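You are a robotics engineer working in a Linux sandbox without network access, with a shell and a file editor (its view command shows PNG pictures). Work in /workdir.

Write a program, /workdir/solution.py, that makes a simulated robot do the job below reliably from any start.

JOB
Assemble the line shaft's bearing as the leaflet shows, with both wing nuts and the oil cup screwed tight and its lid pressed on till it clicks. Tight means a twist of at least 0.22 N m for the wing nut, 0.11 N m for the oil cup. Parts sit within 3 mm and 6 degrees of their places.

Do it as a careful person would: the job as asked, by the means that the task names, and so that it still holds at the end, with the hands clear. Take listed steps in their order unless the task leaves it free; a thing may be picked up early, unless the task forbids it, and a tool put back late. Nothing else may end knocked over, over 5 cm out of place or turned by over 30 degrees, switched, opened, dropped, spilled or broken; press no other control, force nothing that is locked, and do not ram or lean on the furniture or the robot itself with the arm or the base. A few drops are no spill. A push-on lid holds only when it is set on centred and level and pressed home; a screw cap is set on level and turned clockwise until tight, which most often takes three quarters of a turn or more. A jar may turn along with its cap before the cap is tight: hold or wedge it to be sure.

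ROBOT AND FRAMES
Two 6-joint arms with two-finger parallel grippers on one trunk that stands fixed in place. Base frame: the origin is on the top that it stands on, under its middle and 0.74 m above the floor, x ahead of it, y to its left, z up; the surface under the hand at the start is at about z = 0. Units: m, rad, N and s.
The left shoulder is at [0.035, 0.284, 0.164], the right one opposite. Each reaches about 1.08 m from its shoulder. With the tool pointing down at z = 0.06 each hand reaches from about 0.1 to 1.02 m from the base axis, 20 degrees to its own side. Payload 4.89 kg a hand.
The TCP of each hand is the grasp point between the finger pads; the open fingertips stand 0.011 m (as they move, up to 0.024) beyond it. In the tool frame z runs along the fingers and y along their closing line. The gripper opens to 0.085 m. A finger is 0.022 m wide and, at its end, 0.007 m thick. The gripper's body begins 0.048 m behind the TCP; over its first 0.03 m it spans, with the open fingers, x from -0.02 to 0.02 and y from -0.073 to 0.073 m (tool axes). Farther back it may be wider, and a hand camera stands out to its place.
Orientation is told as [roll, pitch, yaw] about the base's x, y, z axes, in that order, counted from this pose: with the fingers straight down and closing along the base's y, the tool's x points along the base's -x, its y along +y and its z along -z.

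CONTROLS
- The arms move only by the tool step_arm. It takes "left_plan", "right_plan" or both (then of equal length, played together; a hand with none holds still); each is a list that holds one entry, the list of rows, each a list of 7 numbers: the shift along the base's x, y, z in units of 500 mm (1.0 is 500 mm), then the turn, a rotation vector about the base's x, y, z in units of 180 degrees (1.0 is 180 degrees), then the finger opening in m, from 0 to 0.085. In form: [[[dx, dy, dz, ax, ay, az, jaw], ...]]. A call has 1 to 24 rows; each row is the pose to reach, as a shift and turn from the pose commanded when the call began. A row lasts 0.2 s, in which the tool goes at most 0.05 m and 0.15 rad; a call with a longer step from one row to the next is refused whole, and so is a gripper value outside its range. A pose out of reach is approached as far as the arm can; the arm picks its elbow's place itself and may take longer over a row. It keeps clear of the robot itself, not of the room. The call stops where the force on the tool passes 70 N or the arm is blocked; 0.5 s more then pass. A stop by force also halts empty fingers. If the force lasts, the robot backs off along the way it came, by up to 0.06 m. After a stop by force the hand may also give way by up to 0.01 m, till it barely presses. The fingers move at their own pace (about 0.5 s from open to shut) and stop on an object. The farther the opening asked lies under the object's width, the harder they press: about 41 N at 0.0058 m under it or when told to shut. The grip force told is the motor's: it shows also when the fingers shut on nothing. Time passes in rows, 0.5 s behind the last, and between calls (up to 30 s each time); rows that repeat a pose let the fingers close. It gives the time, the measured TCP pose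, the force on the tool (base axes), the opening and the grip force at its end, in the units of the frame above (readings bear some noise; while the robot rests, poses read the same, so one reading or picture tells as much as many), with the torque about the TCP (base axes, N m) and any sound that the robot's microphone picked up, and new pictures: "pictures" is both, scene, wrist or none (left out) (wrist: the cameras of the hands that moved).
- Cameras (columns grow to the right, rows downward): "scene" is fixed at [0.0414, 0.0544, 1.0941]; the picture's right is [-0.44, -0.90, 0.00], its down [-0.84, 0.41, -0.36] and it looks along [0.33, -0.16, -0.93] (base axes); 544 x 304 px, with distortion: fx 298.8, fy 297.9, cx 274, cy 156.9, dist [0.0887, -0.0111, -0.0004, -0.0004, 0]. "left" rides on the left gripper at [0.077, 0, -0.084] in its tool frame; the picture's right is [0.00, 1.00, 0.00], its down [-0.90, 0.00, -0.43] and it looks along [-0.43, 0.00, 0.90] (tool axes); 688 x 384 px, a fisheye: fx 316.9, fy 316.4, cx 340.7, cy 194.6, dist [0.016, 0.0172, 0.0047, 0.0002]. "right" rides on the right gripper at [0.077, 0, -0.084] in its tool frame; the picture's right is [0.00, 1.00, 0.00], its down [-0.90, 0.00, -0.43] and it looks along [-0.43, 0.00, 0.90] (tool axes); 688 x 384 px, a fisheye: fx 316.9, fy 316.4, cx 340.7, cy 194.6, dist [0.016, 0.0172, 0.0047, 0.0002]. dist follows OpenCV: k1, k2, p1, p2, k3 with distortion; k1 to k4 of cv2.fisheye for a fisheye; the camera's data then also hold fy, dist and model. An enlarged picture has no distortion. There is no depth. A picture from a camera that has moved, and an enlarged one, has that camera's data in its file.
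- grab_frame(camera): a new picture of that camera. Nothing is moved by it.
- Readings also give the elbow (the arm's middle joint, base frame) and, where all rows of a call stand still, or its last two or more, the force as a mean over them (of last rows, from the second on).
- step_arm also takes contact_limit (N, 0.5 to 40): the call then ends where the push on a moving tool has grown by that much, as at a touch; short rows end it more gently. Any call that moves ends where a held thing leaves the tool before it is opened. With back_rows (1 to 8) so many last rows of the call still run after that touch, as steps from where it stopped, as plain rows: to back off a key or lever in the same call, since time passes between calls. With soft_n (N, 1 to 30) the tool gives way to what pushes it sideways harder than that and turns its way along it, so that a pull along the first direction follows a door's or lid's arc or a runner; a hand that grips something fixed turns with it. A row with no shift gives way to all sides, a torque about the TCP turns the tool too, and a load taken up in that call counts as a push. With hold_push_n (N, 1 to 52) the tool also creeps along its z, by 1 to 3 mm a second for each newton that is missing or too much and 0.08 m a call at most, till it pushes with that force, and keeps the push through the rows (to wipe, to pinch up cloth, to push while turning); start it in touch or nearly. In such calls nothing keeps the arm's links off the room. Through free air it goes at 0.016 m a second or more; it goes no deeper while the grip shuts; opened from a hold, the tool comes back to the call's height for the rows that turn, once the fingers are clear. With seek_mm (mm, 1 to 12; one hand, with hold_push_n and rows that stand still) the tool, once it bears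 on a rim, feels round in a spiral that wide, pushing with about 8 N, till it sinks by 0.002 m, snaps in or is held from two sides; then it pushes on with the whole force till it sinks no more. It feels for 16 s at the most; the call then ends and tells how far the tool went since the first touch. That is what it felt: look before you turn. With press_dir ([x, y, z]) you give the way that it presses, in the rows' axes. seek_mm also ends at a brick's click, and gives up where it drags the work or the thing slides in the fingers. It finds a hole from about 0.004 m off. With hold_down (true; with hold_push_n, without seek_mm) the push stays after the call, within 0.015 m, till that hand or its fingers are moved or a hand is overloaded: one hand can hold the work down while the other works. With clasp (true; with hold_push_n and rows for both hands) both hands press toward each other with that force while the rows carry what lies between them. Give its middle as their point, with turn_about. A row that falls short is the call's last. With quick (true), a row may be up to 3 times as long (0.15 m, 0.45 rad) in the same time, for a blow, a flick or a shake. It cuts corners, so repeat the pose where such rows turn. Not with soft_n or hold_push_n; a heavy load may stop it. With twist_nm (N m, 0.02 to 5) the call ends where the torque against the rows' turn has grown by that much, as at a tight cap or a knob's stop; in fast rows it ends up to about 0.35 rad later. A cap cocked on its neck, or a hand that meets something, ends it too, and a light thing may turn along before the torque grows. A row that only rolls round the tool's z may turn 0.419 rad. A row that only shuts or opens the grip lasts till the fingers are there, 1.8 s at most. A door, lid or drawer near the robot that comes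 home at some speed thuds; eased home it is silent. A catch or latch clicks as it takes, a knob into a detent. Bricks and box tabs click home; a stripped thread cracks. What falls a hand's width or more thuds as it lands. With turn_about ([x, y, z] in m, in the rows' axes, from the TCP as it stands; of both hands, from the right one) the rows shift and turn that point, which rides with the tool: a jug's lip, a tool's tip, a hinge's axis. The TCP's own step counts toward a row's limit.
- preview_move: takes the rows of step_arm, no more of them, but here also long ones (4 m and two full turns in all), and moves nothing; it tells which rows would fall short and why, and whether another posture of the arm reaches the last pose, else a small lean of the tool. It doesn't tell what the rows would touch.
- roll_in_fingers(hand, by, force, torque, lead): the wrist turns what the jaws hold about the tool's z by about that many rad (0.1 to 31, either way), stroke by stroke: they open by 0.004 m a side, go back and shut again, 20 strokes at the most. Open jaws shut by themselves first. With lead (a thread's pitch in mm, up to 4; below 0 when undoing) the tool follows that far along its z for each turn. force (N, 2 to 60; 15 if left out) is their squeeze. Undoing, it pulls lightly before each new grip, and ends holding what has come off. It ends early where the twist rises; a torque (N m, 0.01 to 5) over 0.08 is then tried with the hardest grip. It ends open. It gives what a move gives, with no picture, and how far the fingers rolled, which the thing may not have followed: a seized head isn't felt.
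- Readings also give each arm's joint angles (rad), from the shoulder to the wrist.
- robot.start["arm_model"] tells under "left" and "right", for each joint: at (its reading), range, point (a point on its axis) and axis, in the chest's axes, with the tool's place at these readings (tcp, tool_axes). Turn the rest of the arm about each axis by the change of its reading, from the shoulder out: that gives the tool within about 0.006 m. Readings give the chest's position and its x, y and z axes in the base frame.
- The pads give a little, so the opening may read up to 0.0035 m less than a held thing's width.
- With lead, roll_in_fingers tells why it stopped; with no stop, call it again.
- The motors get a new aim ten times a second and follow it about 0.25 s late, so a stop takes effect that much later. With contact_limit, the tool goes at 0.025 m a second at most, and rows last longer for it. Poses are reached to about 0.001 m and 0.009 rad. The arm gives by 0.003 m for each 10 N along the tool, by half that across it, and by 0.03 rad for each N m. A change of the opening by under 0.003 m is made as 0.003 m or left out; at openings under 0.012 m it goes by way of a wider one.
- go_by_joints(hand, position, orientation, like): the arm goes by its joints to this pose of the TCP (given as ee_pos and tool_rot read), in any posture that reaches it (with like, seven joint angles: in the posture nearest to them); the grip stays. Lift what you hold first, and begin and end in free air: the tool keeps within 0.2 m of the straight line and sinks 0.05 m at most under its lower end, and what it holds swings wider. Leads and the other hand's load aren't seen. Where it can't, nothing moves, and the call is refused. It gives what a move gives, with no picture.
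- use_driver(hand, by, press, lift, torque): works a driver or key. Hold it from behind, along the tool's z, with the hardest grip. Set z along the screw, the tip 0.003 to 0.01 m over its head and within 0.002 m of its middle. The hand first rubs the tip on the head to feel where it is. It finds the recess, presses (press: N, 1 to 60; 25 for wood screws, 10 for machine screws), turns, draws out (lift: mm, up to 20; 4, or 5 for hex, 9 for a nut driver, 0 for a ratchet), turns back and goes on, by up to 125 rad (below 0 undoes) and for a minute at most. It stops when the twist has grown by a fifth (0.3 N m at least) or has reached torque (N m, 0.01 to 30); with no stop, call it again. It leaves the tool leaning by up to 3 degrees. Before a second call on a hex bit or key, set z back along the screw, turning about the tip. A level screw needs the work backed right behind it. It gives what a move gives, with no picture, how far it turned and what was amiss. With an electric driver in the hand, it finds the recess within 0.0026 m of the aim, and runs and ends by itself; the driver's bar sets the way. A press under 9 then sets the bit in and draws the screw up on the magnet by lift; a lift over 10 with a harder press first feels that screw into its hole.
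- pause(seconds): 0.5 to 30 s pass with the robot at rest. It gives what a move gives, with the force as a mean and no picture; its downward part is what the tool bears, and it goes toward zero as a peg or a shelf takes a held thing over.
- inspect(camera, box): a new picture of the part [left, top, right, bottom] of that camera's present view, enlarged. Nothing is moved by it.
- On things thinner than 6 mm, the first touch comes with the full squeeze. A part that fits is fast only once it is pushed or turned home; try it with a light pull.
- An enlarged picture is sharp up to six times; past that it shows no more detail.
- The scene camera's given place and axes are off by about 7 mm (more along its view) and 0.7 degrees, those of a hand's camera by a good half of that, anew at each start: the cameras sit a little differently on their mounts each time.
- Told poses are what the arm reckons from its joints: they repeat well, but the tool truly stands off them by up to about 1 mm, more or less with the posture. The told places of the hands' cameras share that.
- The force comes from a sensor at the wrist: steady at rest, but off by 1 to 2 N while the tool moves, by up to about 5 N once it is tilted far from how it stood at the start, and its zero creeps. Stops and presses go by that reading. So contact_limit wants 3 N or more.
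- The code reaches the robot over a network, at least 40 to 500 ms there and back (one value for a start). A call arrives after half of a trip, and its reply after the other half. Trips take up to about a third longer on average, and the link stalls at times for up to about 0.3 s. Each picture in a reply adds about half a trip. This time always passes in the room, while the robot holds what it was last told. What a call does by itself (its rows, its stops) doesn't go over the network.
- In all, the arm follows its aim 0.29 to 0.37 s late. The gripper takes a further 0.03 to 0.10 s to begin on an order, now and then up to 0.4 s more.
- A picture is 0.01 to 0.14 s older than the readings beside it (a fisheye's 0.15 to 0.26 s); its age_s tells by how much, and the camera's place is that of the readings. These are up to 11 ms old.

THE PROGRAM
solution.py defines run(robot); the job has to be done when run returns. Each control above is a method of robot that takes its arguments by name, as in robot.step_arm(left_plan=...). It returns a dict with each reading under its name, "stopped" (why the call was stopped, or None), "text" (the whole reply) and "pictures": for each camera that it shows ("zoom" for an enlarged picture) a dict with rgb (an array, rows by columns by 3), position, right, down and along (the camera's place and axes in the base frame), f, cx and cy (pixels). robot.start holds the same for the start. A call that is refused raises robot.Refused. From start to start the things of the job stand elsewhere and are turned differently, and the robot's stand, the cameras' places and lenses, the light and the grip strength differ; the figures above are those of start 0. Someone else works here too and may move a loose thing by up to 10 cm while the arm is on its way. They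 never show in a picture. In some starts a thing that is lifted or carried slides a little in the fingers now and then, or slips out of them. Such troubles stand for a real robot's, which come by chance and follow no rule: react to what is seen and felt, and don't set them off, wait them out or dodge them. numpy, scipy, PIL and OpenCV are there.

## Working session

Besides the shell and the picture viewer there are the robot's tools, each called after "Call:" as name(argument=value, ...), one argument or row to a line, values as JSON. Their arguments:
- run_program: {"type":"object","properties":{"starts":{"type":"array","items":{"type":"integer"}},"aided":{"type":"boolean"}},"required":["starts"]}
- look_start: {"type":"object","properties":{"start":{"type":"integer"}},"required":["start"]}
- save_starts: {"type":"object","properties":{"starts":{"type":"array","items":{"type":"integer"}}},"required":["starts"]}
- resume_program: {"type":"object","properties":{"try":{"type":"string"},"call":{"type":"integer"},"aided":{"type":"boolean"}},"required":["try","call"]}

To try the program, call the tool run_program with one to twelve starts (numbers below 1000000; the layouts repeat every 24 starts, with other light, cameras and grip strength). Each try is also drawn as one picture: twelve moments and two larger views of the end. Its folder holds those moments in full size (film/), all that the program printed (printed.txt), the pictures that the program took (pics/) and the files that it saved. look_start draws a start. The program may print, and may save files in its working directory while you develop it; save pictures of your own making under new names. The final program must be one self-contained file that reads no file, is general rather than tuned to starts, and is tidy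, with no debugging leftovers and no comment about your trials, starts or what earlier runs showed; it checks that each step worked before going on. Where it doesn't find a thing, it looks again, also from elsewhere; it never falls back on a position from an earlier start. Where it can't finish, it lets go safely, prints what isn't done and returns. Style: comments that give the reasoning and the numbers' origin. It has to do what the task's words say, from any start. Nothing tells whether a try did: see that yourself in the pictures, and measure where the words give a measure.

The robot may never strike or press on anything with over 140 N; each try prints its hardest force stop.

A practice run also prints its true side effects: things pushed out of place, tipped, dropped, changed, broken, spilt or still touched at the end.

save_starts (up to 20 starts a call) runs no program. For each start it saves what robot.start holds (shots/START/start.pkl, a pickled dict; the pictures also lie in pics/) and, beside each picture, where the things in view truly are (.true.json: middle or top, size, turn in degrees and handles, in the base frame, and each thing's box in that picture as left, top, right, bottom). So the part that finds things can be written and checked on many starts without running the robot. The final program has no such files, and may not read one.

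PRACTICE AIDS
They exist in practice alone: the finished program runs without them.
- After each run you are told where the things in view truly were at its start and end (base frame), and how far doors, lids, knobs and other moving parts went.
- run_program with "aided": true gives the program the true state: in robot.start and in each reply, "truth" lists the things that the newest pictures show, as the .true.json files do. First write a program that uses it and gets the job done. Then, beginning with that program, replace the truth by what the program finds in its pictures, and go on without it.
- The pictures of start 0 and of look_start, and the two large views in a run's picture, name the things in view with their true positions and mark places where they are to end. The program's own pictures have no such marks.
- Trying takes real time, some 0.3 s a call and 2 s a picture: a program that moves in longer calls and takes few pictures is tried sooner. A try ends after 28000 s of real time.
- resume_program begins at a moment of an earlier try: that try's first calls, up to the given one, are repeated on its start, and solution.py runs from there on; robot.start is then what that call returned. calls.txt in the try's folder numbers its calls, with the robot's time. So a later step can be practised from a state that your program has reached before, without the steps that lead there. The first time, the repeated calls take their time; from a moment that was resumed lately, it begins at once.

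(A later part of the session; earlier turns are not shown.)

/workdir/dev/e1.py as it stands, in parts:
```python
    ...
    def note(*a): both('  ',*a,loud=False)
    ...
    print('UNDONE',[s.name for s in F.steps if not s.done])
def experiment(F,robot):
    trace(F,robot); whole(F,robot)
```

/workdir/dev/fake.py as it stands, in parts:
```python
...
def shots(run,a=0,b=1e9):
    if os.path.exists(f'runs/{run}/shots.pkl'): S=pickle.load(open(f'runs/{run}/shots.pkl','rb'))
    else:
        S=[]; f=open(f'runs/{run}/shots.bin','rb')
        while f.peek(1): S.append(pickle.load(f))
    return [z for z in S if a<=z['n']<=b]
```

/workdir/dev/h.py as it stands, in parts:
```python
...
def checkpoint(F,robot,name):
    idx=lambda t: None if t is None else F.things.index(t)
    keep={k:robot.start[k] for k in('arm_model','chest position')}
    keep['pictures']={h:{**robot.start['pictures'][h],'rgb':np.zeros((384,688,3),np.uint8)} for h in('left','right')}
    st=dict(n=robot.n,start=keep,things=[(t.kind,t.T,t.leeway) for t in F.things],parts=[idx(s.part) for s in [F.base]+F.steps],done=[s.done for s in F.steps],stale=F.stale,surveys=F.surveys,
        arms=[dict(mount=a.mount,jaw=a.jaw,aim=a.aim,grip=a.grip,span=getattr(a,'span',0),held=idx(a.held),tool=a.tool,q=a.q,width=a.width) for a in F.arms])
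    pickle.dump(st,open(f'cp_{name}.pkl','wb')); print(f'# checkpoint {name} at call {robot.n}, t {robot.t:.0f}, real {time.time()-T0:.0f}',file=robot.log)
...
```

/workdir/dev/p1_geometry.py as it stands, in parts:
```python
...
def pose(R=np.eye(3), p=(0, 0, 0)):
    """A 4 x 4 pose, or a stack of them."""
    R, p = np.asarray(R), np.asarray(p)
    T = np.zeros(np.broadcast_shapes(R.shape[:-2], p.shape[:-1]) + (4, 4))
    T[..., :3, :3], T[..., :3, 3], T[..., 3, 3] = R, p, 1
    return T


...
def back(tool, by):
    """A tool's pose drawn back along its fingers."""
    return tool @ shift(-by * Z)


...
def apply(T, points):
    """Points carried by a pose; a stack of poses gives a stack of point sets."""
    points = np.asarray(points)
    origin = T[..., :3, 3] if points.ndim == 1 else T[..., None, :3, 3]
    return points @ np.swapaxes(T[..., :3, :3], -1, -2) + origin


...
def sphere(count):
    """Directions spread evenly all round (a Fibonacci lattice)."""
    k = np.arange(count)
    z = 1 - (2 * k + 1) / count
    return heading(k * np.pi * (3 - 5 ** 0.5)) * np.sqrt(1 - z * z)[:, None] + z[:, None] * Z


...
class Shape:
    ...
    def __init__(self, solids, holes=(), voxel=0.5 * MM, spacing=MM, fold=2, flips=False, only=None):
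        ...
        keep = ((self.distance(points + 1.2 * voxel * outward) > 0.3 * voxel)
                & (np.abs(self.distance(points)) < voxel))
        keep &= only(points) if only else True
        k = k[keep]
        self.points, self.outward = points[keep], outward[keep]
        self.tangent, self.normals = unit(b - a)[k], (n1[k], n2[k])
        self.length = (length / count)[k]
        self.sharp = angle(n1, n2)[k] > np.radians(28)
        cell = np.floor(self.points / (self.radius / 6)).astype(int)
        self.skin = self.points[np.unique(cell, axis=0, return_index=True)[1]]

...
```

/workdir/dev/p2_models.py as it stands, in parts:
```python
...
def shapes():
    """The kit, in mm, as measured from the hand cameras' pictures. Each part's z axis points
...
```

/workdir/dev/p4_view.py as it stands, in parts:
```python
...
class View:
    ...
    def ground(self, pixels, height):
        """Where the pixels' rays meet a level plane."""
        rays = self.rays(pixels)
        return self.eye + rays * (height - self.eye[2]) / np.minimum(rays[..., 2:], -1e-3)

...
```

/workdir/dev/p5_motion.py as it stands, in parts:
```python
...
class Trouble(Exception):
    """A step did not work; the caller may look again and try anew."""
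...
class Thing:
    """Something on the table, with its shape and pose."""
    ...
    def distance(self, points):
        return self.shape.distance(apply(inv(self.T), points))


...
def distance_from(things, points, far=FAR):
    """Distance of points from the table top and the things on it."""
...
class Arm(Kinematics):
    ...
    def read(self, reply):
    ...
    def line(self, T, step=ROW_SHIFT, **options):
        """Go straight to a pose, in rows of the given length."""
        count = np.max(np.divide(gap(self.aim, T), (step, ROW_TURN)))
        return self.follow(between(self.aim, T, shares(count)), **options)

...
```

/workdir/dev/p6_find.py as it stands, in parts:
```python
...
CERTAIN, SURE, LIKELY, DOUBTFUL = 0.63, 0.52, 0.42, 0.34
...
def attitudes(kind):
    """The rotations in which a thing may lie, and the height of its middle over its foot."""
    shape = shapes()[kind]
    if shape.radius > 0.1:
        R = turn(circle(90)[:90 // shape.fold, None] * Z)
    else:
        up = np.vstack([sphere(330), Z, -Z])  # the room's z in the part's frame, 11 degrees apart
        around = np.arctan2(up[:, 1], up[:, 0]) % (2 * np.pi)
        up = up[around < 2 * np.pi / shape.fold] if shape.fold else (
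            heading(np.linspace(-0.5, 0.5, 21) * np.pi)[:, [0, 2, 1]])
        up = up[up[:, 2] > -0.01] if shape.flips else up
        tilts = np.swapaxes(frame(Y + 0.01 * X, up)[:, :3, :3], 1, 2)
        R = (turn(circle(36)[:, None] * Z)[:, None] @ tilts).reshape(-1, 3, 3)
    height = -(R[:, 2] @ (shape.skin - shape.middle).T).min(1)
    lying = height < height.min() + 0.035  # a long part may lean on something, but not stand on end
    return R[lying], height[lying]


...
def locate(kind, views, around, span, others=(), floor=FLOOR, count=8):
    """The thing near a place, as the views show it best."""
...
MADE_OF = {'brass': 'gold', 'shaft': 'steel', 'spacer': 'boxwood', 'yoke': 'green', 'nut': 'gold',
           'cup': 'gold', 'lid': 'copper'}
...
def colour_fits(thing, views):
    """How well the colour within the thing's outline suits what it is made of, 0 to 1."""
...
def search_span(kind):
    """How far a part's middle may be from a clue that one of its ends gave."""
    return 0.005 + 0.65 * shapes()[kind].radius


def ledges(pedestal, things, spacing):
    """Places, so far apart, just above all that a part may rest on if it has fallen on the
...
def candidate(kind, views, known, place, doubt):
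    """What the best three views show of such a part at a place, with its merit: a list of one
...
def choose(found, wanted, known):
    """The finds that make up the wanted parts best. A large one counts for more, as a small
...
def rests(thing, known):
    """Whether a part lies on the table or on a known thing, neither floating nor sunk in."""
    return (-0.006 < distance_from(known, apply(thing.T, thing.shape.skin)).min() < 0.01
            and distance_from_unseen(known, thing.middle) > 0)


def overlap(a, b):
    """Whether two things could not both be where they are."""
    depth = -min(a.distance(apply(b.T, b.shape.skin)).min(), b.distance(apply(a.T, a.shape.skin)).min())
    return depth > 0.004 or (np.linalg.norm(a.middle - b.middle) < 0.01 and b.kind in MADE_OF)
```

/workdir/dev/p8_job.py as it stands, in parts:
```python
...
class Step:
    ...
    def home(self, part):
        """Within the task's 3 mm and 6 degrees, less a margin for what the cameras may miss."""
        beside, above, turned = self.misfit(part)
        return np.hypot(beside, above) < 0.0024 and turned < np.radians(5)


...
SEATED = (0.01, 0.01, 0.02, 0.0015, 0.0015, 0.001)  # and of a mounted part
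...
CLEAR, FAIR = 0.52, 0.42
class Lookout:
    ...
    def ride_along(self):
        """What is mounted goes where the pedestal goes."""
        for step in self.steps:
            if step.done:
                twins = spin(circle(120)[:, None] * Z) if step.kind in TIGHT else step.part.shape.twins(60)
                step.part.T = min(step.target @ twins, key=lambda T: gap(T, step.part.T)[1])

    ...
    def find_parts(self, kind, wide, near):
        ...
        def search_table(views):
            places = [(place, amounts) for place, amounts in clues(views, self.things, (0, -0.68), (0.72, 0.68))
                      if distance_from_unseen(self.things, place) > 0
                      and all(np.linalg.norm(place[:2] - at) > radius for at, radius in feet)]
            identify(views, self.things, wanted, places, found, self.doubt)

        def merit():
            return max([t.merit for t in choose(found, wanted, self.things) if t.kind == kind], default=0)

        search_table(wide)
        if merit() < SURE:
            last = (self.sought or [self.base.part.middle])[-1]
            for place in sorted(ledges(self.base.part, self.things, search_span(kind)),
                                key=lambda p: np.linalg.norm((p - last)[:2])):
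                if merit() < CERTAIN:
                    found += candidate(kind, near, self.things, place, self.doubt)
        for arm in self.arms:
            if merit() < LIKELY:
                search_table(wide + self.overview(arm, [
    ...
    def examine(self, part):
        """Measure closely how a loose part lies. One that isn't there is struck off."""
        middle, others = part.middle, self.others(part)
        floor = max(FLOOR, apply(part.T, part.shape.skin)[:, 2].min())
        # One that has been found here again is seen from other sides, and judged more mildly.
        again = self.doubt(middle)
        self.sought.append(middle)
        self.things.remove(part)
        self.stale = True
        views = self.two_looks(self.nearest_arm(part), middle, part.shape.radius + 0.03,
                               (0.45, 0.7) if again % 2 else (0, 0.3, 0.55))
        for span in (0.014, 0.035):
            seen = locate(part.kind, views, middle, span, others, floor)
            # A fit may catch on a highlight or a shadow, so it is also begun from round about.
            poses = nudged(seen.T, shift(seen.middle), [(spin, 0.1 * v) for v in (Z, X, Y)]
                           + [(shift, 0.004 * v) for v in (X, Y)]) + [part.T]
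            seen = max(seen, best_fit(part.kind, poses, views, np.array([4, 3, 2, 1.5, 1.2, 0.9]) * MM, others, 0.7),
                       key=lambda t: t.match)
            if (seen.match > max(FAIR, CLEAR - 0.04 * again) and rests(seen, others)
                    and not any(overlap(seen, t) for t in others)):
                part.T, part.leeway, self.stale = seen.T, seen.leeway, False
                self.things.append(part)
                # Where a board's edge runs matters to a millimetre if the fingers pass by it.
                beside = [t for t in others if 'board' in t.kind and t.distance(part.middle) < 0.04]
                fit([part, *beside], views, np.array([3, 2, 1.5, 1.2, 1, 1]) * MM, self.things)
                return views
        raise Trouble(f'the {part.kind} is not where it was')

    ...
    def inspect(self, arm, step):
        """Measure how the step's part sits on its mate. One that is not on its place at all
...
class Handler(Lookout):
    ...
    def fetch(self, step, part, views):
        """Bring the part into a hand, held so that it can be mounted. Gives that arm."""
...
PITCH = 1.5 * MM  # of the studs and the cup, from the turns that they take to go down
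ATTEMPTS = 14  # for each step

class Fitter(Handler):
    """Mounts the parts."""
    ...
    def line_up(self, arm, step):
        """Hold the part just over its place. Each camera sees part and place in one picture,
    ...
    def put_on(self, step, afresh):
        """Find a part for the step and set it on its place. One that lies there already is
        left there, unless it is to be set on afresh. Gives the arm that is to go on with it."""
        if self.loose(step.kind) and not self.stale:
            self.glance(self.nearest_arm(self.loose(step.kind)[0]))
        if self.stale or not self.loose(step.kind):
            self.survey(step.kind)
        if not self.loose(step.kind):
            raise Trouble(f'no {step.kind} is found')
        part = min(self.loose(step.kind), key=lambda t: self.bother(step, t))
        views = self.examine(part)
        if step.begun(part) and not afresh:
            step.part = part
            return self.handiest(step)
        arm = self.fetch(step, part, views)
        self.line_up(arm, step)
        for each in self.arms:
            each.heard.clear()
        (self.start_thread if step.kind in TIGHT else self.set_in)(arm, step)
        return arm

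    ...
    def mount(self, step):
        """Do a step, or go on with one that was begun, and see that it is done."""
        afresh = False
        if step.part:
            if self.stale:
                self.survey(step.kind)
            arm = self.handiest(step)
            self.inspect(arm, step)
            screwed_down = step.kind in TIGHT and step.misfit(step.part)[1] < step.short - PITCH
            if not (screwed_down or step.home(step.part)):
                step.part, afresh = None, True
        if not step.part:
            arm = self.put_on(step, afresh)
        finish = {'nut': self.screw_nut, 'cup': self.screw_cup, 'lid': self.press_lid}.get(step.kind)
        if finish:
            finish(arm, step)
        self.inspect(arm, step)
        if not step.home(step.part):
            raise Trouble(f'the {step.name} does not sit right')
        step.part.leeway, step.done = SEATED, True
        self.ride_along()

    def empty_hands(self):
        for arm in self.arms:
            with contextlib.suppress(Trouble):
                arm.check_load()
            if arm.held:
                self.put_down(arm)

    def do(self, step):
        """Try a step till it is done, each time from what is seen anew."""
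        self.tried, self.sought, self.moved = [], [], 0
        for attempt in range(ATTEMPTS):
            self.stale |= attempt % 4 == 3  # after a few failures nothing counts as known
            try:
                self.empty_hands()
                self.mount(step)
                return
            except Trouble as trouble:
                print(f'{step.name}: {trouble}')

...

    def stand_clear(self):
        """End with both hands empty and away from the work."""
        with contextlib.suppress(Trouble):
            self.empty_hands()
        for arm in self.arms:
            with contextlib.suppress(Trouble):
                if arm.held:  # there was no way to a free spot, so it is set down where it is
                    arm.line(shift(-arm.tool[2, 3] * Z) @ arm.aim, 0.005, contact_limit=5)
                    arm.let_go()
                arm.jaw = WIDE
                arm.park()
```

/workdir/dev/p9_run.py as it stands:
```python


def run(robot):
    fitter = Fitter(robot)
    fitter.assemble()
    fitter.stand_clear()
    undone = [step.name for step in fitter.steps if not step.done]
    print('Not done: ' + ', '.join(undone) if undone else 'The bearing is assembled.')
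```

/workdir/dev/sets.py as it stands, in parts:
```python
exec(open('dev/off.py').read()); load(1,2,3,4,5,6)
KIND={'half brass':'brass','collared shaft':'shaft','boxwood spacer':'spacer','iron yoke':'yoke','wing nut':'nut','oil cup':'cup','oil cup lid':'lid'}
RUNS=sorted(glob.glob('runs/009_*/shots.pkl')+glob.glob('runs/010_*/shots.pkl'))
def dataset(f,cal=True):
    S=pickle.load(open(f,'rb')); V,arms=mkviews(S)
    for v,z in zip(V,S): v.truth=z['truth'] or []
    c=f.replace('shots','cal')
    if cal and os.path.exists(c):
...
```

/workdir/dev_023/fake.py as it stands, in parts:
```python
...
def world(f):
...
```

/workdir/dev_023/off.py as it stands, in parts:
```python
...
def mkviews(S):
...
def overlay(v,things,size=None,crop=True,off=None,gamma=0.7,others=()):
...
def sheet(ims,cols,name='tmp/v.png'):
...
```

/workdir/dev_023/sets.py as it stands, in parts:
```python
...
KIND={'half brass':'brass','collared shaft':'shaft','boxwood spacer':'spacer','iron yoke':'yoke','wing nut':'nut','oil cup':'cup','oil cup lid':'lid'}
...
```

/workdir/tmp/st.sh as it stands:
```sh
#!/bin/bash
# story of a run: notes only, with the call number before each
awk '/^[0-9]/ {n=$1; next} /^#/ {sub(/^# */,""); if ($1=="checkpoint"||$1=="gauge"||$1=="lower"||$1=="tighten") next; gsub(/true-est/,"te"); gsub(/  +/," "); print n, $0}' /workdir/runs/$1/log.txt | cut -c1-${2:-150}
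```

View /workdir/tmp/v.png

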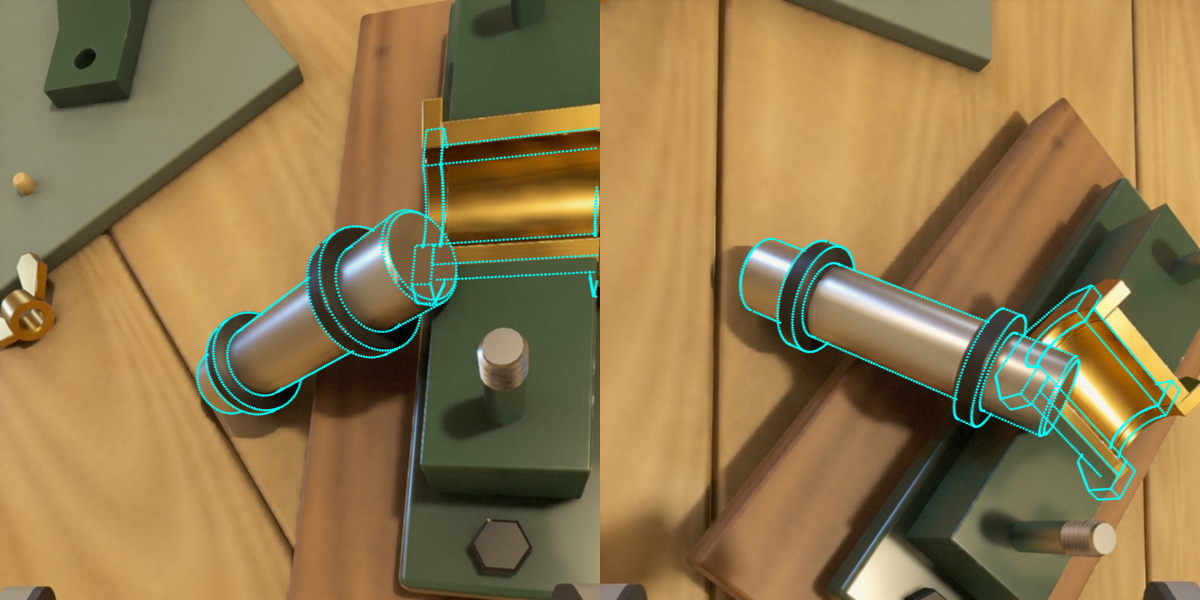

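```bash
cd /workdir && tmp/st.sh 026_start141 150 | awk '/first spacer/{p=1} /==== yoke/{p=0} p'; tmp/st.sh 026_start140 150 | awk '/==== yoke/{p=1} /==== first wing/{p=0} p'; tmp/st.sh 026_start133 150 | awk '$1>=970' | awk '/==== first wing/{exit} 1'
```

```text
315 ==== first spacer
324 examine spacer 0.85 [0.4364 0.2769 0.0137] 43.0 te [-0.4 -0.9 -0.7] tilt 43 yaw -71.0
324 plan ('left', 1.61, 0.026, 0.006, None)
335 INJECT drop spacer [ 0.253 -0.087 0.12 ] in pedestal frame [-0.06 0. 0.12]
337 first spacer: the spacer has slipped out
347 examine spacer 0.85 [ 0.2532 -0.0873 0.0679] 0.0 te [-0.2 0.3 32.1] tilt 25 yaw -132.0
347 first spacer: the spacer is not where it was
393 found spacer [0.372 0.109 0.006] 0.76 te [-1.2 -1.7 0.5] tilt 0 yaw -174.0
393 found spacer [ 0.563 -0.36 0.012] 0.4 te [-309.8 272.5 87.7] tilt 25 yaw -132.0
400 examine spacer 0.8 [0.371 0.1076 0.0061] 1.0 te [-0. -0.6 -0.1] tilt 0 yaw -174.0
400 plan ('left', 1.09, 0.026, 0.003, None)
433 first spacer: the first spacer does not go in
481 found spacer [0.34 0.261 0.018] 0.76 te [-0. -1.6 -1.8] tilt 0 yaw 170.0
481 found spacer [0.465 0.021 0.023] 0.41 te [-210.8 -109.5 48.7] tilt 0 yaw -115.0
488 examine spacer 0.84 [0.3394 0.2605 0.017 ] 1.0 te [ 0.6 -1.5 -1. ] tilt 0 yaw 170.0
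488 plan ('left', 0.94, 0.026, 0.006, None)
515 first spacer: the first spacer does not go in
530 examine spacer 0.52 [0.4648 0.0215 0.0233] 68.0 te [-212.8 -109.5 48.7] tilt 0 yaw -115.0
530 first spacer: the spacer is not where it was
575 found spacer [0.34 0.26 0.018] 0.7 te [-0.5 -1.3 -2.2] tilt 0 yaw -25.0
575 found spacer [ 0.543 -0.361 0.028] 0.49 te [-290.6 273.2 44.1] tilt 0 yaw -115.0
582 examine spacer 0.83 [0.3392 0.2602 0.0167] 1.0 te [-0.2 -1.2 -0.7] tilt 0 yaw -25.0
582 plan ('left', 0.95, 0.026, 0.006, None)
609 first spacer: the first spacer does not go in
625 examine spacer 0.54 [ 0.5426 -0.3612 0.0279] 82.0 te [-288.6 272.2 44.1] tilt 0 yaw -115.0
625 first spacer: the spacer is not where it was
671 found spacer [0.339 0.26 0.018] 0.57 te [ 0.4 -0.8 -2. ] tilt 0 yaw 63.0
671 found spacer [ 0.565 -0.36 0.015] 0.4 te [-311. 270.6 57.3] tilt 0 yaw -115.0
677 examine spacer 0.43 [ 0.565 -0.3596 0.0147] 84.0 te [-311. 270.6 57.3] tilt 0 yaw -115.0
677 first spacer: the spacer is not where it was
721 found spacer [0.339 0.26 0.018] 0.6 te [-0.5 -0.8 -2.1] tilt 0 yaw 63.0
721 found spacer [0.465 0.021 0.023] 0.32 te [-210.9 -110.1 49.1] tilt 0 yaw -115.0
728 examine spacer 0.84 [0.339 0.26 0.0168] 1.0 te [-0. -1. -0.8] tilt 0 yaw 63.0
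728 plan ('left', 0.95, 0.026, 0.006, None)
739 INJECT drop spacer [0.356 0.18 0.089] in pedestal frame [0.174 0.166 0.089]
741 first spacer: the spacer has slipped out
750 examine spacer 0.84 [0.3569 0.1845 0.0168] 1.0 te [-0.9 -1.5 -0.8] tilt 0 yaw 17.0
750 plan ('left', 0.96, 0.026, 0.006, None)
775 first spacer: the first spacer does not go in
790 examine spacer 0.51 [0.4649 0.0211 0.0229] 68.0 te [-211.9 -109.1 49.1] tilt 0 yaw -136.0
790 first spacer: the spacer is not where it was
835 found spacer [0.34 0.26 0.018] 0.54 te [ 0.1 -1.2 -2.3] tilt 0 yaw -26.0
835 found spacer [ 0.476 -0.216 0.018] 0.5 te [-222.9 128.5 54.5] tilt 0 yaw -136.0
841 examine spacer 0.53 [ 0.4759 -0.2165 0.0175] 57.0 te [-222.9 128.5 54.5] tilt 0 yaw -136.0
841 first spacer: the spacer is not where it was
888 found spacer [ 0.253 -0.086 0.075] 0.64 te [-0.2 -1.6 -2.5] tilt 0 yaw -136.0
888 found spacer [ 0.287 -0.034 0.098] 0.5 te [-34.3 -54. -25.7] tilt 0 yaw -136.0
894 examine spacer 0.81 [ 0.2535 -0.0878 0.0731] 0.0 te [-0.5 -0.2 -1.1] tilt 0 yaw -136.0
901 inspect 0.79 0.72 [1.3, 0.5, 9.5] te [-0.4 -2.3 -0.6] tilt 0 yaw -136.0
901 ==== second spacer
911 examine spacer 0.67 [ 0.3131 -0.0418 0.0913] 84.0 te [-60.1 -46.2 -19.3] tilt 0 yaw -136.0
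911 plan ('right', 3.74, 0.026, 0.003, None)
914 confirm spacer 0.22
914 second spacer: the spacer has moved
924 examine spacer 0.67 [ 0.3131 -0.0418 0.0913] 84.0 te [-60.1 -46.2 -19.3] tilt 0 yaw -136.0
924 second spacer: the spacer is not where it was
968 found spacer [0.34 0.26 0.018] 0.76 te [-0. -1.1 -1.7] tilt 0 yaw -26.0
975 examine spacer 0.84 [0.3396 0.2601 0.0168] 1.0 te [ 0.4 -1.1 -0.8] tilt 0 yaw -26.0
975 plan ('left', 0.94, 0.026, 0.006, None)
1007 inspect 0.81 0.74 [0.7, 0.8, 11.5] te [ 0.5 -1.5 -1.2] tilt 0 yaw 155.0
389 ==== yoke
399 examine yoke 0.75 [ 0.2149 -0.3656 0.029 ] 0.0 te [0.1 0.6 1. ] tilt 0 yaw 146.0
399 plan ('right', 1.27, 0.027, 0.006, None)
413 INJECT drop yoke [ 0.283 -0.078 0.166] in pedestal frame [-0.088 -0.022 0.165]
415 yoke: the yoke has slipped out
424 examine yoke 0.77 [ 0.283 -0.0782 0.0819] 12.0 te [ 89. -42.8 -61.9] tilt 180 yaw -9.0
424 yoke: the yoke is not where it was
470 found yoke [ 0.373 -0.121 0.017] 0.68 te [-0.9 0.3 3.2] tilt 180 yaw -9.0
476 examine yoke 0.68 [ 0.3729 -0.1213 0.0168] 179.0 te [-0.9 0.3 3.2] tilt 180 yaw -9.0
476 yoke: the yoke is not where it was
521 found yoke [ 0.374 -0.122 0.016] 0.64 te [-1.5 1.1 3.9] tilt 180 yaw -9.0
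527 examine yoke 0.81 [ 0.3718 -0.1216 0.0201] 179.0 te [ 0.2 0.6 -0.1] tilt 180 yaw -9.0
527 plan ('right', 0.43, 0.039, 0.006, (0.027, array([ 0.37, -0.11, 0.19])))
582 inspect 0.79 0.71 [0.5, -0.5, 6.1] te [-0.2 -0.3 0.6] tilt 0 yaw 95.0
971 yoke: the fingers did not shut on the yoke as they should
1021 found yoke [0.476 0.381 0.017] 0.75 te [1. 0.1 2.7] tilt 0 yaw -178.0
1028 examine yoke 0.81 [0.4756 0.3807 0.0193] 0.0 te [1.4 0.3 0.7] tilt 0 yaw -178.0
1028 plan ('left', 0.42, 0.027, 0.006, None)
1058 inspect 0.83 0.74 [0.5, 0.2, 4.0] te [ 1. 0.3 -0.6] tilt 0 yaw 87.0
```

```bash
cd /workdir && cp -r dev dev_bak_026 && cat > tmp/edit.py <<'EOF'
def sub(f,a,b):
    f='dev/'+f; s=open(f).read(); assert s.count(a)==1,(f,a,s.count(a)); open(f,'w').write(s.replace(a,b))
EOF
python - <<'EOF'
exec(open('tmp/edit.py').read())
sub('p6_find.py',"    lying = height < height.min() + 0.035  # a long part may lean on something, but not stand on end",
"    lying = height < height.min() + 0.05  # the yoke may lean on something, but not stand on end")
sub('p6_find.py','''    """Whether two things could not both be where they are."""
    depth = -min(a.distance(apply(b.T, b.shape.skin)).min(), b.distance(apply(a.T, a.shape.skin)).min())
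    return depth > 0.004 or (np.linalg.norm(a.middle - b.middle) < 0.01 and b.kind in MADE_OF)''',
'''    """Whether a part could not be where it is found, for another thing. A part of another
    colour can't have been mistaken for it, and may have been knocked aside by it."""
    depth = -min(a.distance(apply(b.T, b.shape.skin)).min(), b.distance(apply(a.T, a.shape.skin)).min())
    if b.kind not in MADE_OF:
        return depth > 0.004
    return (depth > (0.004 if MADE_OF[a.kind] == MADE_OF[b.kind] else 0.008)
            or np.linalg.norm(a.middle - b.middle) < 0.01)''')
sub('p8_job.py','''        def merit():
            return max([t.merit for t in choose(found, wanted, self.things) if t.kind == kind], default=0)

        search_table(wide)
        if merit() < SURE:
            last = (self.sought or [self.base.part.middle])[-1]
            for place in sorted(ledges(self.base.part, self.things, search_span(kind)),
                                key=lambda p: np.linalg.norm((p - last)[:2])):
                if merit() < CERTAIN:
                    found += candidate(kind, near, self.things, place, self.doubt)
        for arm in self.arms:
            if merit() < LIKELY:''','''        def merit(count):
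            """The merit of the poorest among so many finds of this kind."""
            merits = [t.merit for t in choose(found, wanted, self.things) if t.kind == kind]
            return (sorted(merits, reverse=True) + [0] * count)[count - 1]

        search_table(wide)
        # Once a part has been handled it may lie in the way of its twin, so both have to be found.
        count = max(1, wanted.count(kind)) if self.sought else 1
        if merit(count) < SURE:
            last = (self.sought or [self.base.part.middle])[-1]
            for place in sorted(ledges(self.base.part, self.things, search_span(kind)),
                                key=lambda p: np.linalg.norm((p - last)[:2])):
                if merit(count) < CERTAIN:
                    found += candidate(kind, near, self.things, place, self.doubt)
        for arm in self.arms:
            if merit(1) < LIKELY:''')
EOF
(time python tmp/ex.py 026_start121 026_start133) > tmp/o1.txt 2>&1 & (time python tmp/ex.py 026_start140 026_start141) > tmp/o2.txt 2>&1; wait; cat tmp/o1.txt tmp/o2.txt
```

```text
026_start121 brass0.81/c0.93 shaft0.67/c0.96 shaft-rej shaft0.67/c0.94 shaft0.69/c0.94
026_start133 brass0.81/c0.62 brass-rej brass0.79/c0.82 brass0.85/c0.99 brass-rej brass0.81/c0.94 shaft0.69/c0.95 shaft0.71/c0.99 brass0.80/c0.82 spacer0.82/c0.82 spacer0.84/c0.90 spacer0.80/c0.91 spacer0.84/c1.00 spacer0.80/c1.00 yoke0.78/c0.99 yoke-rej yoke0.81/c1.00 yoke-rej yoke0.80/c1.00 yoke0.81/c1.00 yoke0.84/c0.98 yoke0.81/c0.99 nut0.74/c0.94 nut0.83/c0.99 nut0.78/c0.92 cup0.78/c1.00 lid0.87/c0.99 lid0.88/c0.97 lid-rej lid0.83/c1.00

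real	0m46.423s
user	0m45.137s
sys	0m0.873s
026_start140 brass0.84/c0.98 shaft0.66/c0.88 shaft-rej shaft0.67/c0.99 shaft0.66/c0.95 shaft0.71/c1.00 brass0.79/c0.90 brass0.72/c0.81/PHANTOM@296 spacer0.84/c0.81 spacer0.81/c0.99 spacer0.84/c0.81 yoke0.75/c0.99 yoke-rej yoke-rej/REAL@476 yoke0.81/c1.00 nut0.75/c0.99 nut0.76/c0.98 nut0.78/c0.97 cup0.77/c1.00 lid0.86/c1.00
026_start141 brass0.77/c0.59 brass-rej brass0.80/c0.97 brass0.80/c0.79 shaft0.66/c0.62 brass0.82/c0.89 spacer0.85/c0.91 spacer-rej spacer0.80/c1.00 spacer0.84/c1.00 spacer-rej spacer0.83/c1.00 spacer-rej spacer-rej spacer0.84/c1.00 spacer0.84/c0.85 spacer-rej spacer-rej spacer0.81/c0.98 spacer0.67/c0.09/PHANTOM@911 spacer-rej spacer0.84/c1.00 yoke0.76/c0.99 nut0.77/c0.97 nut0.68/c0.92 nut0.75/c0.96 nut0.68/c0.84 cup0.77/c1.00 lid0.85/c0.97

real	0m55.803s
user	0m54.400s
sys	0m0.895s
```

```bash
cd /workdir && tmp/st.sh 026_start140 150 | awk '$1>=260 && $1<=330'; cat > tmp/b5.py <<'EOF'
exec(open('dev/fake.py').read())
ims=[]
for run,n,kind in (('026_start140',476,'yoke'),('026_start140',296,'brass')):
    S=shots(run); Z2=[z for z in S if z['n']<=n][-2:]; V,arms=mkviews(Z2); arms[Z2[0]['hand']].mount=Z2[0]['mount']
    others=[Thing(k,T) for k,T in Z2[0]['things']]
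    tr=[t for z in Z2 for t in z['truth'] or [] if KIND.get(t['name'])==kind]; print([(t['centre'],t['tilt']) for t in tr])
    at=np.array(tr[-1]['centre']) if kind=='yoke' else V[0].ground(np.array(V[0].rgb.shape[1::-1])/2,0.07)
    seen=locate(kind,V,at,0.014,others,FLOOR if kind=='yoke' else 0.06)
    print(seen.match,seen.middle,rests(seen,others),distance_from(others,apply(seen.T,seen.shape.skin)).min(),[(t.kind,t.middle) for t in others if overlap(seen,t)])
    ims+=[overlay(v,[seen]+[t for t in others if overlap(seen,t)],crop=False,size=520) for v in V]
sheet(ims,2)
EOF
python tmp/b5.py
```

```text
266 examine brass 0.79 [0.3211 0.2889 0.0234] 180.0 te [-0.1 0.1 -0.4] tilt 180 yaw 91.0
266 plan ('left', 1.75, 0.038, 0.003, None)
283 INJECT drop brass [0.254 0.008 0.101] in pedestal frame [ 0. -0. 0.1]
285 upper half brass: the brass has slipped out
296 examine brass 0.8 [0.2539 0.0079 0.0788] 180.0 te [ 0.1 0.1 -0.8] tilt 180 yaw 95.0
302 inspect 0.81 0.81 [0.6, 0.2, 9.3] te [-0.1 0.2 -0.6] tilt 180 yaw 95.0
302 ==== first spacer
311 examine spacer 0.84 [0.1924 0.3653 0.0173] 0.0 te [-0.4 -0.3 -1.3] tilt 0 yaw 87.0
311 plan ('left', 2.11, 0.026, 0.006, None)
330 INJECT drop spacer [ 0.258 -0.052 0.113] in pedestal frame [-0.06 -0. 0.112]
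[([0.372, -0.121, 0.02], 180), ([0.372, -0.121, 0.02], 180)]
0.7859970980070333 [ 0.37207399 -0.12125398  0.01967999] False 0.01046197456335835 []
[([0.253, 0.008, 0.053], 0), ([0.254, 0.008, 0.078], 180), ([0.253, 0.008, 0.053], 0), ([0.254, 0.008, 0.078], 180)]
0.78880765234063 [0.25388654 0.00785607 0.07875192] True 8.871665340848267e-05 []
```

View /workdir/tmp/v.png

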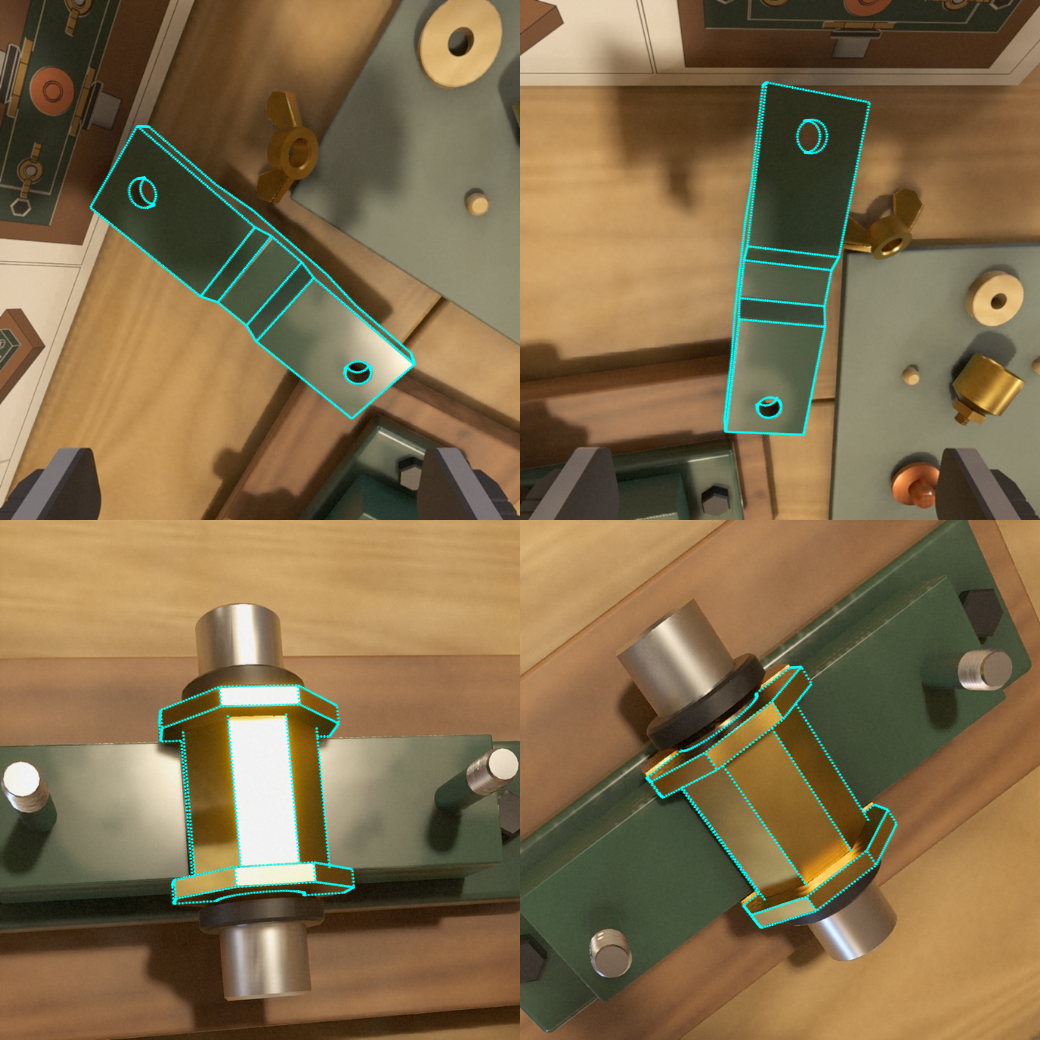

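```bash
cd /workdir && python - <<'EOF'
exec(open('tmp/edit.py').read())
sub('p1_geometry.py','''        cell = np.floor(self.points / (self.radius / 6)).astype(int)
        self.skin = self.points[np.unique(cell, axis=0, return_index=True)[1]]''',
'''        # A few points that stand for the whole surface: evenly spread ones, and the outermost.
        cell = np.floor(self.points / (self.radius / 6)).astype(int)
        self.skin = self.points[np.union1d(np.unique(cell, axis=0, return_index=True)[1],
                                           (self.points @ sphere(60).T).argmax(0))]''')
sub('p8_job.py','''            if (seen.match > max(FAIR, CLEAR - 0.04 * again) and rests(seen, others)
                    and not any(overlap(seen, t) for t in others)):''',
'''            if (seen.match * min(1, 3 * colour_fits(seen, views)) > max(FAIR, CLEAR - 0.04 * again)
                    and rests(seen, others) and not any(overlap(seen, t) for t in others)):''')
sub('p8_job.py','ATTEMPTS = 14','ATTEMPTS = 20')
sub('p8_job.py','''        arm = self.fetch(step, part, views)
        self.line_up(arm, step)''','''        arm = self.fetch(step, part, views)
        if len(self.sought) > 1:
            self.recheck(arm.other)
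        self.line_up(arm, step)''')
sub('p8_job.py','''        self.inspect(arm, step)
        if not step.home(step.part):
            raise Trouble(f'the {step.name} does not sit right')
        step.part.leeway, step.done = SEATED, True
        self.ride_along()
''','''        self.approve(arm, step)

    def approve(self, arm, step):
        """A step counts as done only once its part is seen to be home."""
        step.done = False
        self.inspect(arm, step)
        if not step.home(step.part):
            raise Trouble(f'the {step.name} does not sit right')
        step.part.leeway, step.done = SEATED, True
        self.ride_along()

    def recheck(self, arm):
        """Brasses and shaft lie loose till the yoke is on, so a mishap may have knocked the uppermost."""
        stack = [s for s in self.steps if s.done and s.kind in ('brass', 'shaft', 'yoke')]
        if stack and stack[-1].kind != 'yoke':
            self.approve(arm, stack[-1])
''')
s=open('dev/p8_job.py').read()
a=s.index('    def do(self, step):'); b=s.index('    def stand_clear')
s=s[:a]+'''    def undone(self):
        return [step for step in self.steps if not step.done]

    def rise(self):
        """Before anything is known, the hands rise above the leaflet's 0.27 m and draw back."""
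        for arm in self.arms:
            x, y, z = arm.tool[:3, 3]
            arm.line(pose(DOWN, (min(x, 0.45), y, max(z, 0.34))))

    def assemble(self):
        """Keep at the first step that isn't done, each time from what is seen anew."""
        attempts, step = collections.Counter(), None
        while self.undone() and attempts[self.undone()[0]] < ATTEMPTS:
            if step is not self.undone()[0]:
                step, self.tried, self.sought, self.moved = self.undone()[0], [], [], 0
            attempts[step] += 1
            self.stale |= attempts[step] % 4 == 0  # after a few failures nothing counts as known
            try:
                self.empty_hands()
                self.mount(step)
            except Trouble as trouble:
                print(f'{step.name}: {trouble}')

'''+s[b:]
open('dev/p8_job.py','w').write(s)
open('dev/p9_run.py','w').write('''

def run(robot):
    fitter = Fitter(robot)
    fitter.rise()
    fitter.assemble()
    fitter.stand_clear()
    undone = ', '.join(step.name for step in fitter.undone())
    print(f'Not done: {undone}.' if undone else 'The bearing is assembled.')
''')
s=open('dev/e1.py').read()
a=s.index('    do=F.do'); b=s.index('def experiment')
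s=s[:a]+'''    mount=F.mount; last=[None]
    def traced(step):
        if step is not last[0]: note('====',step.name); last[0]=step
        mount(step); checkpoint(F,robot,str(F.steps.index(step)))
    F.mount=traced
def whole(F,robot):
    if not STATE: F.rise()
    F.assemble()
    F.stand_clear()
    print('UNDONE',[s.name for s in F.steps if not s.done])
'''+s[b:]
open('dev/e1.py','w').write(s)
EOF
python - <<'EOF'
exec(open('dev/fake.py').read())
for k,s in shapes().items(): print(k,len(s.skin),len(attitudes(k)[0]))
EOF
(time python tmp/ex.py 026_start121 026_start133 026_start120 026_start123) > tmp/o1.txt 2>&1 & (time python tmp/ex.py 026_start140 026_start141 026_start137 026_start143) > tmp/o2.txt 2>&1; wait; cat tmp/o1.txt tmp/o2.txt
```

```text
pedestal 116 45
leaflet 21 90
leaflet corners 15 90
left board 69 90
right board 67 90
brass 226 5976
shaft 208 396
spacer 417 396
yoke 106 4644
nut 196 5976
cup 381 2016
lid 424 756
026_start121 brass0.81/c0.93 shaft0.67/c0.96 shaft-rej shaft0.67/c0.94 shaft0.69/c0.94
026_start133 brass0.81/c0.62 brass-rej brass0.79/c0.82 brass0.85/c0.99 brass-rej brass0.81/c0.93 shaft0.69/c0.96 shaft0.71/c0.99 brass0.80/c0.82 spacer0.82/c0.82 spacer0.84/c0.91 spacer0.81/c0.91 spacer0.84/c1.00 spacer0.81/c1.00 yoke0.78/c0.99 yoke-rej yoke-rej yoke-rej yoke-rej yoke-rej yoke0.84/c0.98 yoke0.81/c0.99 nut0.74/c0.94 nut0.83/c0.99 nut0.78/c0.92 cup0.78/c1.00 lid0.87/c1.00 lid0.88/c0.97 lid-rej lid0.83/c1.00
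026_start120 brass0.77/c0.88 shaft0.67/c0.96 shaft0.68/c0.96 brass0.80/c0.95 spacer0.85/c0.99 spacer0.82/c0.92 spacer-rej spacer0.71/c0.88 yoke0.76/c0.99 nut0.76/c0.97 nut0.80/c0.88 nut-rej nut0.78/c0.98 nut0.73/c0.71 nut0.74/c0.99 cup0.81/c0.61 cup-rej cup0.80/c0.63 cup0.81/c0.52 lid0.87/c1.00
026_start123 brass0.78/c0.94 shaft0.70/c0.81 shaft0.70/c0.97 brass0.82/c0.94 brass-rej brass0.84/c0.97 spacer0.85/c0.78 spacer0.76/c0.84 spacer0.82/c0.99 yoke0.79/c0.99 nut0.81/c1.00 nut0.82/c1.00 nut0.76/c0.97 nut0.82/c0.93 nut0.78/c0.54 cup0.82/c1.00 cup-rej cup0.76/c0.91 cup0.76/c0.98 cup0.84/c0.80 cup0.80/c0.85 cup0.82/c0.80 cup-rej cup0.83/c0.87 cup0.84/c0.80 cup0.83/c0.86 cup-rej cup0.83/c0.84 lid0.85/c0.99 lid-rej lid0.57/c0.89

real	1m42.364s
user	1m39.773s
sys	0m1.373s
026_start140 brass0.84/c0.99 shaft0.66/c0.88 shaft-rej shaft0.67/c0.99 shaft0.65/c0.95 shaft0.71/c1.00 brass0.79/c0.90 brass0.72/c0.82/PHANTOM@296 spacer0.84/c0.81 spacer0.81/c0.99 spacer0.84/c0.81 yoke0.75/c0.99 yoke-rej yoke0.80/c0.99 yoke0.81/c1.00 nut0.75/c0.99 nut0.76/c0.98 nut0.78/c0.97 cup0.79/c1.00 lid0.86/c1.00
026_start141 brass0.77/c0.59 brass-rej brass0.80/c0.97 brass0.80/c0.79 shaft0.66/c0.62 brass0.82/c0.89 spacer0.85/c0.91 spacer-rej spacer0.80/c1.00 spacer0.84/c1.00 spacer-rej spacer0.84/c1.00 spacer-rej spacer-rej spacer0.84/c1.00 spacer0.85/c0.86 spacer-rej spacer-rej spacer0.81/c0.98 spacer-rej spacer-rej spacer0.84/c1.00 yoke0.76/c1.00 nut0.77/c0.97 nut0.68/c0.92 nut0.75/c0.96 nut0.68/c0.84 cup0.77/c1.00 lid0.85/c0.96
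026_start137 brass0.78/c0.97 brass0.80/c0.98 shaft0.66/c0.95 brass0.78/c0.90 brass-rej brass0.79/c0.89 brass-rej/REAL@274 spacer0.82/c0.80 spacer0.83/c0.99 spacer0.68/c0.80 yoke0.77/c0.99 yoke-rej yoke0.74/c0.90 nut0.79/c0.99 nut0.78/c0.88 nut0.77/c0.96 nut-rej nut0.74/c0.71 nut0.78/c0.96 cup0.79/c0.99 lid0.86/c0.97
026_start143 brass0.81/c0.99 shaft0.72/c0.95 brass0.81/c0.87 brass0.63/c0.98/PHANTOM@166 spacer0.83/c0.95 spacer0.83/c0.92 yoke0.77/c0.99 yoke-rej yoke0.82/c0.98 nut0.82/c0.96 nut0.77/c0.91 nut0.77/c0.92 cup0.76/c1.00 lid0.71/c0.99 lid-rej lid0.64/c0.96 lid0.70/c0.90

real	1m31.614s
user	1m29.907s
sys	0m0.932s
```

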